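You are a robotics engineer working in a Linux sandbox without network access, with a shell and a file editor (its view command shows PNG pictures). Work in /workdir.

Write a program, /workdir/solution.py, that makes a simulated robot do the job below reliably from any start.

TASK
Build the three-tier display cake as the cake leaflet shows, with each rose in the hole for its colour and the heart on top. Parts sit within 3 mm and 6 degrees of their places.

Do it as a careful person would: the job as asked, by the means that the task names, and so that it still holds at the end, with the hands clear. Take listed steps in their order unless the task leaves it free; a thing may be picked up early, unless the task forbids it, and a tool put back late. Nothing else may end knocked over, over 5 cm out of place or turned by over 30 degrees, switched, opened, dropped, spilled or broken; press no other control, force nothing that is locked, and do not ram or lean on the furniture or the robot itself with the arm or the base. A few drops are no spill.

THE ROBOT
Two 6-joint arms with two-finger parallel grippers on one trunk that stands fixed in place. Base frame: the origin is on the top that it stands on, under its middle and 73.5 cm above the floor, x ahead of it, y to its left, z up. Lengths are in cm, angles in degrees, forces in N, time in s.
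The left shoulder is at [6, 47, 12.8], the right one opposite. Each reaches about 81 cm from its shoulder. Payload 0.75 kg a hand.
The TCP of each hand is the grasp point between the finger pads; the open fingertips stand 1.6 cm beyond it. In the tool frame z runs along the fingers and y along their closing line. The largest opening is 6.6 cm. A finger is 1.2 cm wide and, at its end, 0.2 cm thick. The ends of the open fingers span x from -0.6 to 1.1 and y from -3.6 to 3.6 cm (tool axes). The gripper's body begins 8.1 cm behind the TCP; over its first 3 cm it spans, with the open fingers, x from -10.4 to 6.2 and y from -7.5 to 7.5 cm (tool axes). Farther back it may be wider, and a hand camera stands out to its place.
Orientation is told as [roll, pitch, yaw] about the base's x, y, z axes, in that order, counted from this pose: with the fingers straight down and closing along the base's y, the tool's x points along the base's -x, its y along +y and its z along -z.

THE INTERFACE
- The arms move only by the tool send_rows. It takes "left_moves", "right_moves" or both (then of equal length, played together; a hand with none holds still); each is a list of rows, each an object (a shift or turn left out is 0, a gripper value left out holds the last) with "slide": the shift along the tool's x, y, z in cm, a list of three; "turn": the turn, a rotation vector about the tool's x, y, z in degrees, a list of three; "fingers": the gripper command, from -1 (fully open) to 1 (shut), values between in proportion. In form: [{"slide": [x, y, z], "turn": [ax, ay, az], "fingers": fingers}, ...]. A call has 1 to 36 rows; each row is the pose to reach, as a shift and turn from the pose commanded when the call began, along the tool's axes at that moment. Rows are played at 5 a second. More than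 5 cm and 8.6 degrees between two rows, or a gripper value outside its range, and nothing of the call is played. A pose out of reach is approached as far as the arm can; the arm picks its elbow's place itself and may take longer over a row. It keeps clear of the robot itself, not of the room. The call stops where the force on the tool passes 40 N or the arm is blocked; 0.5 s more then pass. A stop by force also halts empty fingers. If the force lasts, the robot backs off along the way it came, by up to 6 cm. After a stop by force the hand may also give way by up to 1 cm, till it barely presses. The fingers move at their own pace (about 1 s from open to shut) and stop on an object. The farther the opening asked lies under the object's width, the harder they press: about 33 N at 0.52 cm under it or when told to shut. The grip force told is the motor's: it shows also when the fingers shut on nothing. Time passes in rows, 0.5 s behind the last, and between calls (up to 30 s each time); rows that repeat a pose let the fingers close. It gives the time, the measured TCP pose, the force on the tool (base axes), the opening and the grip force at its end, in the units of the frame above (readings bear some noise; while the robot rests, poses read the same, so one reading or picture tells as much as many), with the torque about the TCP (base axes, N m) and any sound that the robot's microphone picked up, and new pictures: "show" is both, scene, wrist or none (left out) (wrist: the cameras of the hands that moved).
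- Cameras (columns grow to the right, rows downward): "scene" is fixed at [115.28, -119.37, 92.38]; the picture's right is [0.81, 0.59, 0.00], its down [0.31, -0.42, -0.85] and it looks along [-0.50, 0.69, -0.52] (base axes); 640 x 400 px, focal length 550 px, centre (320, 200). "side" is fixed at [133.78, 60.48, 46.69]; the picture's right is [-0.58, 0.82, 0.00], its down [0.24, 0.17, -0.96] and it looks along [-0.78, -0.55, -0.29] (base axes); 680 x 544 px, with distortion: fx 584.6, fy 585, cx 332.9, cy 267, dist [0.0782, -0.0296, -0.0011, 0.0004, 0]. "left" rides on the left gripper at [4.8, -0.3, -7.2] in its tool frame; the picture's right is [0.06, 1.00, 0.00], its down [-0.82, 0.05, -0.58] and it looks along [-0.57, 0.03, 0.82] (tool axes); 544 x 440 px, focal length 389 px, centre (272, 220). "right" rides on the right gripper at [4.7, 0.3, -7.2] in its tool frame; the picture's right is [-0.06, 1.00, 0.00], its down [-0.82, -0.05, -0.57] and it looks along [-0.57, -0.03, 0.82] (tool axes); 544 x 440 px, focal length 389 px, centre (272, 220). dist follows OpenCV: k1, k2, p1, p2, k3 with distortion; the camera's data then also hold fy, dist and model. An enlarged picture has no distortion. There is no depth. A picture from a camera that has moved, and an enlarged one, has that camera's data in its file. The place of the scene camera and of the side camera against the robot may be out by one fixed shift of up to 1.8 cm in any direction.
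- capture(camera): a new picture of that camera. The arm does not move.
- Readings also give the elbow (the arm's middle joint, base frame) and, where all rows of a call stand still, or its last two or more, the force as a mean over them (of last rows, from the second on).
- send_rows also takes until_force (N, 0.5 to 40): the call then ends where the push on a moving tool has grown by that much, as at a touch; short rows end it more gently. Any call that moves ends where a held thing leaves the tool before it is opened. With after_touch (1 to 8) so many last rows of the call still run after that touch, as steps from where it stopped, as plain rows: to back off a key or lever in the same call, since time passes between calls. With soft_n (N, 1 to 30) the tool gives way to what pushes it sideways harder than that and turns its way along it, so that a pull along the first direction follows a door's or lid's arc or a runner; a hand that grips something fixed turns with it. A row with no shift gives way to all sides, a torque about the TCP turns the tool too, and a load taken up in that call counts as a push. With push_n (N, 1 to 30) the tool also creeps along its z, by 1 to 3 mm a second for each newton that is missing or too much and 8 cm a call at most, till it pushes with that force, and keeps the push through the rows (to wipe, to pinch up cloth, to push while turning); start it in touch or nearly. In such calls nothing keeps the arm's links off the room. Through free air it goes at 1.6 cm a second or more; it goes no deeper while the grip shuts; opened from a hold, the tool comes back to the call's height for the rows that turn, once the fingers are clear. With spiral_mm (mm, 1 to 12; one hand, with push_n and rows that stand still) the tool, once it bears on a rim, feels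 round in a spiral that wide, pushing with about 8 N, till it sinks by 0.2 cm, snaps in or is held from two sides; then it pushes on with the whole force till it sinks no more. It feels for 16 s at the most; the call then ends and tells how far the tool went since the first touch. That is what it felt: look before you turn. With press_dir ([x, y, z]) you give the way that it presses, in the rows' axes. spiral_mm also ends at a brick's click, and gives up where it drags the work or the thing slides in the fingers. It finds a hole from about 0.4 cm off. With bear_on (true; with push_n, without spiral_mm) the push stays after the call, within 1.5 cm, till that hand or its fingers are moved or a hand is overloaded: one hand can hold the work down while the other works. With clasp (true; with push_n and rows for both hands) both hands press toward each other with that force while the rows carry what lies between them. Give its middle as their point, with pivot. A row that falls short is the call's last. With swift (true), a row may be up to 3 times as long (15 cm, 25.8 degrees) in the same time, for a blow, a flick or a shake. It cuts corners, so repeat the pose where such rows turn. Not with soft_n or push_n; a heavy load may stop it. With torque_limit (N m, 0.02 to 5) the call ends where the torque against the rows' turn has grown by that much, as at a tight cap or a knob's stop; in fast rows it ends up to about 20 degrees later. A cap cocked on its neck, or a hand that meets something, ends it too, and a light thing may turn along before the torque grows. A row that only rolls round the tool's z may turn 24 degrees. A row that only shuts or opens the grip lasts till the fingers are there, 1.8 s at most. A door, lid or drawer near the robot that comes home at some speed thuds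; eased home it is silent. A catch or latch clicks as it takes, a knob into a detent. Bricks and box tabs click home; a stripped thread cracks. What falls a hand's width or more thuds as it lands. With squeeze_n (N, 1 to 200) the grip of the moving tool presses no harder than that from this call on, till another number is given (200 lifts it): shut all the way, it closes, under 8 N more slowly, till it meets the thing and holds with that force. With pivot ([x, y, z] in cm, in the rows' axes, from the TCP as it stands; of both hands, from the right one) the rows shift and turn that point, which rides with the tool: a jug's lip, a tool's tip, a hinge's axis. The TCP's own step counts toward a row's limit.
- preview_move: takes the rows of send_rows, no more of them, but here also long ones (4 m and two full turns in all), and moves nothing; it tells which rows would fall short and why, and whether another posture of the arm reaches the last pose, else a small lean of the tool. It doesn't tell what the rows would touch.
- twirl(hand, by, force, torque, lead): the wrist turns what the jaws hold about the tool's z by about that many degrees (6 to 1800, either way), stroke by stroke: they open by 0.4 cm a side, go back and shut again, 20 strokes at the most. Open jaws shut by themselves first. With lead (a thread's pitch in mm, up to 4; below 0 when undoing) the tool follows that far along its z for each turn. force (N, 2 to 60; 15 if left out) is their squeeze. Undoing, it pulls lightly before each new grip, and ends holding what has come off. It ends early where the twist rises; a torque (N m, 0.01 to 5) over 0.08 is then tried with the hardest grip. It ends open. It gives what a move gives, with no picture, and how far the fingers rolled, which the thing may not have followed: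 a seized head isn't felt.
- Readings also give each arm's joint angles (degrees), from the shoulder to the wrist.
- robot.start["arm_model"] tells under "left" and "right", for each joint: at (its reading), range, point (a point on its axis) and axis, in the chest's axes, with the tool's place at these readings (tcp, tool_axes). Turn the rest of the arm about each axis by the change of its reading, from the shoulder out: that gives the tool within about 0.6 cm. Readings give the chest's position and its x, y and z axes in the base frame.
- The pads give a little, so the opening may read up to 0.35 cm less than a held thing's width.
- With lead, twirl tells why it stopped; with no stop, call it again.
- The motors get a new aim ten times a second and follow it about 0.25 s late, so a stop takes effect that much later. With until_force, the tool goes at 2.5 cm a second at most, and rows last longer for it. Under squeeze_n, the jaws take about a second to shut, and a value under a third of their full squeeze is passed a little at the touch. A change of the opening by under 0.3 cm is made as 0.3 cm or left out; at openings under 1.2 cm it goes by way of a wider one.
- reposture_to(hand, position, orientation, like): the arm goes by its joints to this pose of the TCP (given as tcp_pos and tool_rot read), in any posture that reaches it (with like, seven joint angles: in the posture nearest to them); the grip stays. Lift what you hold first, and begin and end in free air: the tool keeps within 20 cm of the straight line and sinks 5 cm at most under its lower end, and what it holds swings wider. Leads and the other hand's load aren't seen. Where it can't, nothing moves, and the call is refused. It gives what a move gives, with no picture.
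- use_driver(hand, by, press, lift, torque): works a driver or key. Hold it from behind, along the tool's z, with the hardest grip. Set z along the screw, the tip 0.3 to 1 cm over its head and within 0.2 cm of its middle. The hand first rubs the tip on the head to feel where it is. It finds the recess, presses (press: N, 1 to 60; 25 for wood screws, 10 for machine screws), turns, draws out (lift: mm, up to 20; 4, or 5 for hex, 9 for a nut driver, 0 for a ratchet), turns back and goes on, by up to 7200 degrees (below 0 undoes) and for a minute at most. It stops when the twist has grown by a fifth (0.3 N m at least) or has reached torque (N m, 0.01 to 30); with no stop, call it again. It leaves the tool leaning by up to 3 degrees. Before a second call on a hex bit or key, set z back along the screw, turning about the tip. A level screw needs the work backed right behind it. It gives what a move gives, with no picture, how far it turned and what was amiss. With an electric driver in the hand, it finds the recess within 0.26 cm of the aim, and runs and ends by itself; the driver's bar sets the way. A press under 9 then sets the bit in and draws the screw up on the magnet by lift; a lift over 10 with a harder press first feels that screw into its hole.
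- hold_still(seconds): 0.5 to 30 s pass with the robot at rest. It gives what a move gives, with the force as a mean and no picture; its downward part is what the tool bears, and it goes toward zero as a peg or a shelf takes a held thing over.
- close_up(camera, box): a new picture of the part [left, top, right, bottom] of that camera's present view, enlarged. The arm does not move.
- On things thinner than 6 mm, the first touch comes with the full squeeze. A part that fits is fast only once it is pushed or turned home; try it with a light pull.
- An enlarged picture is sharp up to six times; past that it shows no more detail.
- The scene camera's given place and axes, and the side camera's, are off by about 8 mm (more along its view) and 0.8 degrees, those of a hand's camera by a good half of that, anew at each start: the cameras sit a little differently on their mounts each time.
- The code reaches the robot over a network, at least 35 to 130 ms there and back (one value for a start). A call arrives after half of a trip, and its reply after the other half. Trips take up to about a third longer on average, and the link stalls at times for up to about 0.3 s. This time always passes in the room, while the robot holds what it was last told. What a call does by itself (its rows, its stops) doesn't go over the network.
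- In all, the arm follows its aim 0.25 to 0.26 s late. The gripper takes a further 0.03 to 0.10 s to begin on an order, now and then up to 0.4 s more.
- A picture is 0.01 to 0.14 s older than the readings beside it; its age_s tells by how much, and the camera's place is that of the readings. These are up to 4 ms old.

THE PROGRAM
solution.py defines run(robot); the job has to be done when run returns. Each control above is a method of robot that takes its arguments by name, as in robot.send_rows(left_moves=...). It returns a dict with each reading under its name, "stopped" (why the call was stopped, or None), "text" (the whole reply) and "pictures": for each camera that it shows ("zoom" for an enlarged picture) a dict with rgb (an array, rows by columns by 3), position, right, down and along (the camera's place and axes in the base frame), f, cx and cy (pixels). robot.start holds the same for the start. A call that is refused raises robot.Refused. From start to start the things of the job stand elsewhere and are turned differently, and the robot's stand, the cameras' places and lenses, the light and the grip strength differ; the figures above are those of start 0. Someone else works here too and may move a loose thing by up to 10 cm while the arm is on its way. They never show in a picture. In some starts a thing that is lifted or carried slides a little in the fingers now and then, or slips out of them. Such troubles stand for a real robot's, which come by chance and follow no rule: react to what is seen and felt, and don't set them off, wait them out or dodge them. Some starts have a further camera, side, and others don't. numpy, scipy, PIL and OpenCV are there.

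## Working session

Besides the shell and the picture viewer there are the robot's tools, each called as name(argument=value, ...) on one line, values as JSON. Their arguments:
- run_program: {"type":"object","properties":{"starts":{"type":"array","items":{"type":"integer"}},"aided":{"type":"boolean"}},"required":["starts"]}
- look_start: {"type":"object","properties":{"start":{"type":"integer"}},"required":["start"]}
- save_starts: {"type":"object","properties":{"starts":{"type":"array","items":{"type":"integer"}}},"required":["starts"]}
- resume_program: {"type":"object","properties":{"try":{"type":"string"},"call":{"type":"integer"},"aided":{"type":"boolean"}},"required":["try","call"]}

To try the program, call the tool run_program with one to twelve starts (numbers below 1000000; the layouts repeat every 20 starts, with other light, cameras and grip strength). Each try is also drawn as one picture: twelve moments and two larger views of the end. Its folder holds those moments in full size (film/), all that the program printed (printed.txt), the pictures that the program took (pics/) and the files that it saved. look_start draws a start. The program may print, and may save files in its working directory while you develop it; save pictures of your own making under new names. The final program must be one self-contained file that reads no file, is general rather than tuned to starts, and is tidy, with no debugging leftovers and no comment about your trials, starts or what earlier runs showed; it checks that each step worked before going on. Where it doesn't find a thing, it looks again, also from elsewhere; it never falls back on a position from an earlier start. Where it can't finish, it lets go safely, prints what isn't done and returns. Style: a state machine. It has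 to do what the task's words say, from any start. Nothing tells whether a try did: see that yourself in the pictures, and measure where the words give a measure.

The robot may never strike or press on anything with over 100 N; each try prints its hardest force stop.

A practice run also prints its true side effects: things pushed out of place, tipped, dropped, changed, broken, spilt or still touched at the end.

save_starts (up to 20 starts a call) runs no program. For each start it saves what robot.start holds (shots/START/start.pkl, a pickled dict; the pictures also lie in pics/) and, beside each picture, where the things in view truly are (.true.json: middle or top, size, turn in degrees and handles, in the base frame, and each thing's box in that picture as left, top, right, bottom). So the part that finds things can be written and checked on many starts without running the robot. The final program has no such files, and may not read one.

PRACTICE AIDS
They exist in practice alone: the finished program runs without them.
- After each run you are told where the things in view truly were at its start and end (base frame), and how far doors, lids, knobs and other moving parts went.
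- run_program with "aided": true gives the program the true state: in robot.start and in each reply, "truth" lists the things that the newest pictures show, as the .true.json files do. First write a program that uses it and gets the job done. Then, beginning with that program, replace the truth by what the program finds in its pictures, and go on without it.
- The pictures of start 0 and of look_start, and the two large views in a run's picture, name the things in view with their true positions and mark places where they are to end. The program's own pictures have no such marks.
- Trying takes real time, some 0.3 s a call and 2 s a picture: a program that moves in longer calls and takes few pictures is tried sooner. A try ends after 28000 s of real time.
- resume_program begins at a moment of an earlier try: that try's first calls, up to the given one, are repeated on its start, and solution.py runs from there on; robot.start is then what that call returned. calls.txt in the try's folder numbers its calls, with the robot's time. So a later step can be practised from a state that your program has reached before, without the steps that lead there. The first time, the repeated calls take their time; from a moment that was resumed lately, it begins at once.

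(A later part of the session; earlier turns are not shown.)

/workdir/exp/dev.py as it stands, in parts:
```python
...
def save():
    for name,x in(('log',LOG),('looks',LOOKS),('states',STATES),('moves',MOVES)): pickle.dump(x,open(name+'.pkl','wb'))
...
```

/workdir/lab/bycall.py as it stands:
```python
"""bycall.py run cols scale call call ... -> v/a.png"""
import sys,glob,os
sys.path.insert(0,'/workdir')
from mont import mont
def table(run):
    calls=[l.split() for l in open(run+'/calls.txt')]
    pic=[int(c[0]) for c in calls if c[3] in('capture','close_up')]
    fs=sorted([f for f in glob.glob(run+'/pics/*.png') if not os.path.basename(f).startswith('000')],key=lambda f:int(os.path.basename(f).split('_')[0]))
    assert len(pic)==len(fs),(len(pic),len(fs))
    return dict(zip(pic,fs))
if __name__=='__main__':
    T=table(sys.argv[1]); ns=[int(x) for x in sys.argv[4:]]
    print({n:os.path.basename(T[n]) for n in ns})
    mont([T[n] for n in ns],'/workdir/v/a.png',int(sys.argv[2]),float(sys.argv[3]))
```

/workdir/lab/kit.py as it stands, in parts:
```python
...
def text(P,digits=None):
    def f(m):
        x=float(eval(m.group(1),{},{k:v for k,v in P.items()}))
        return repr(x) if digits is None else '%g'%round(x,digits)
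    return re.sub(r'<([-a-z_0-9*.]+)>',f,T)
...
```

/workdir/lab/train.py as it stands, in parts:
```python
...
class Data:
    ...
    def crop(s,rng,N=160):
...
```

View /workdir/v/s1.png

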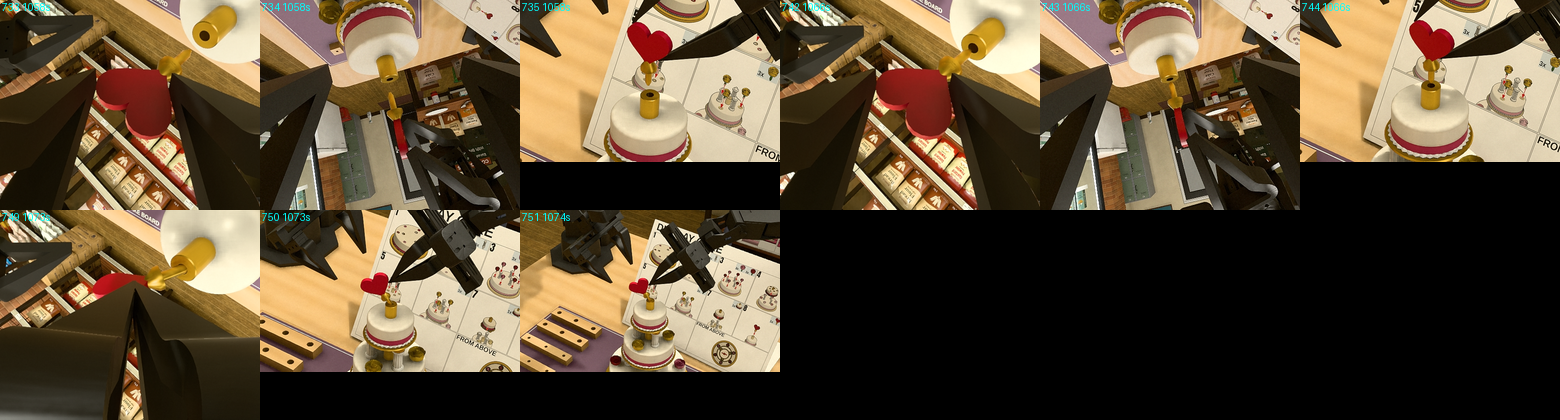

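View /workdir/v/s2.png

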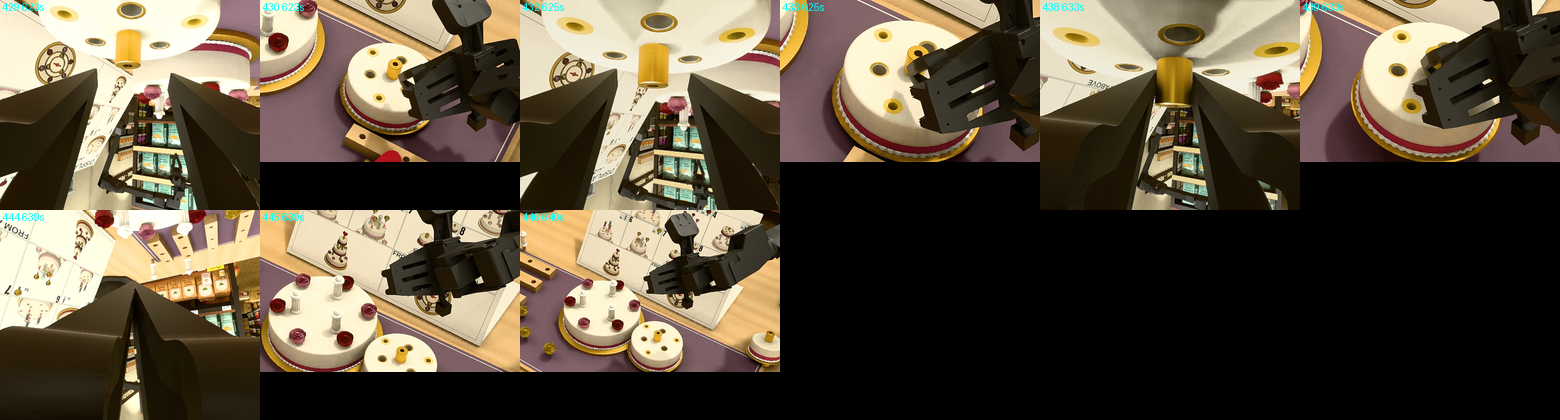

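```bash
cd /workdir && python3 - <<'E'
from PIL import Image,ImageDraw
import glob,os
W,H=400,250
im=Image.new('RGB',(W*4,H*4))
k=0
for r in ('040_start408','041_start421'):
    fs=sorted(glob.glob(f'runs/{r}/film/*'))
    for f in fs[2:10]:
        p=Image.open(f).convert('RGB'); w,h=p.size; p=p.crop((w*.15,h*.1,w*.9,h*.95)).resize((W,H),Image.LANCZOS)
        im.paste(p,(W*(k%4),H*(k//4))); ImageDraw.Draw(im).text((W*(k%4)+3,H*(k//4)+3),r+' '+os.path.basename(f),fill=(0,255,255)); k+=1
im.save('v/a.png')
E
sed -n 1,3p lab/same.py
```

```text
"""same.py run x y z half cols W call...: the same region of the scene camera in several zoom pictures"""
import sys,json; sys.path.insert(0,'/workdir/lab')
from bycall import *
```

View /workdir/v/a.png

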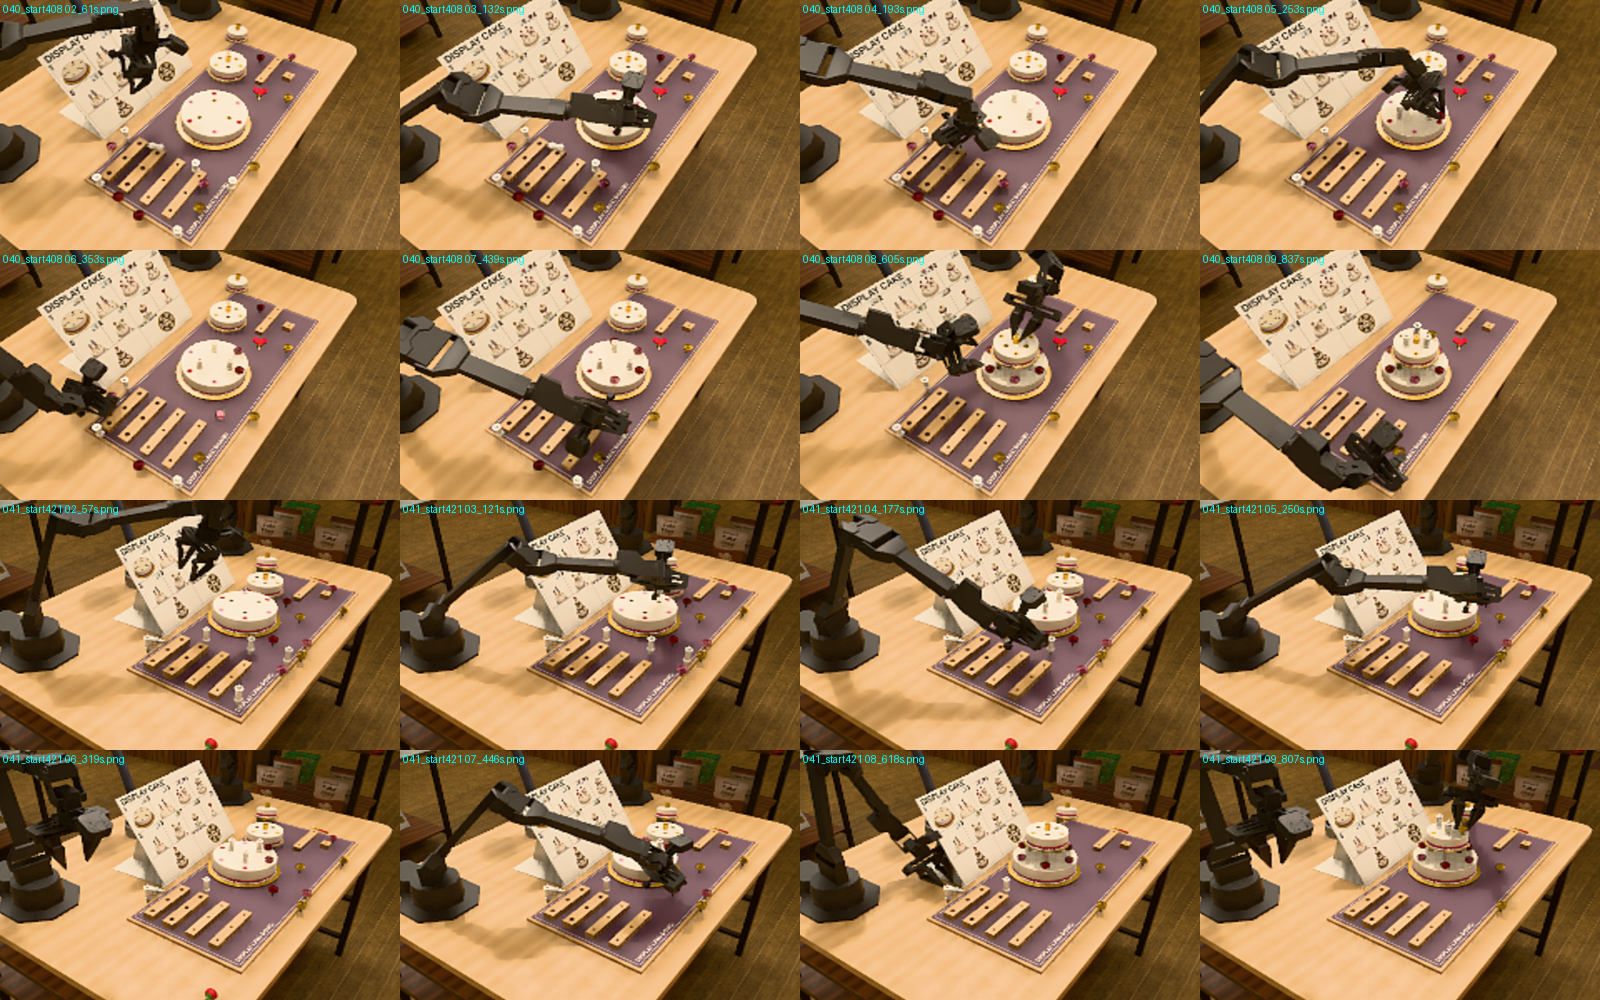

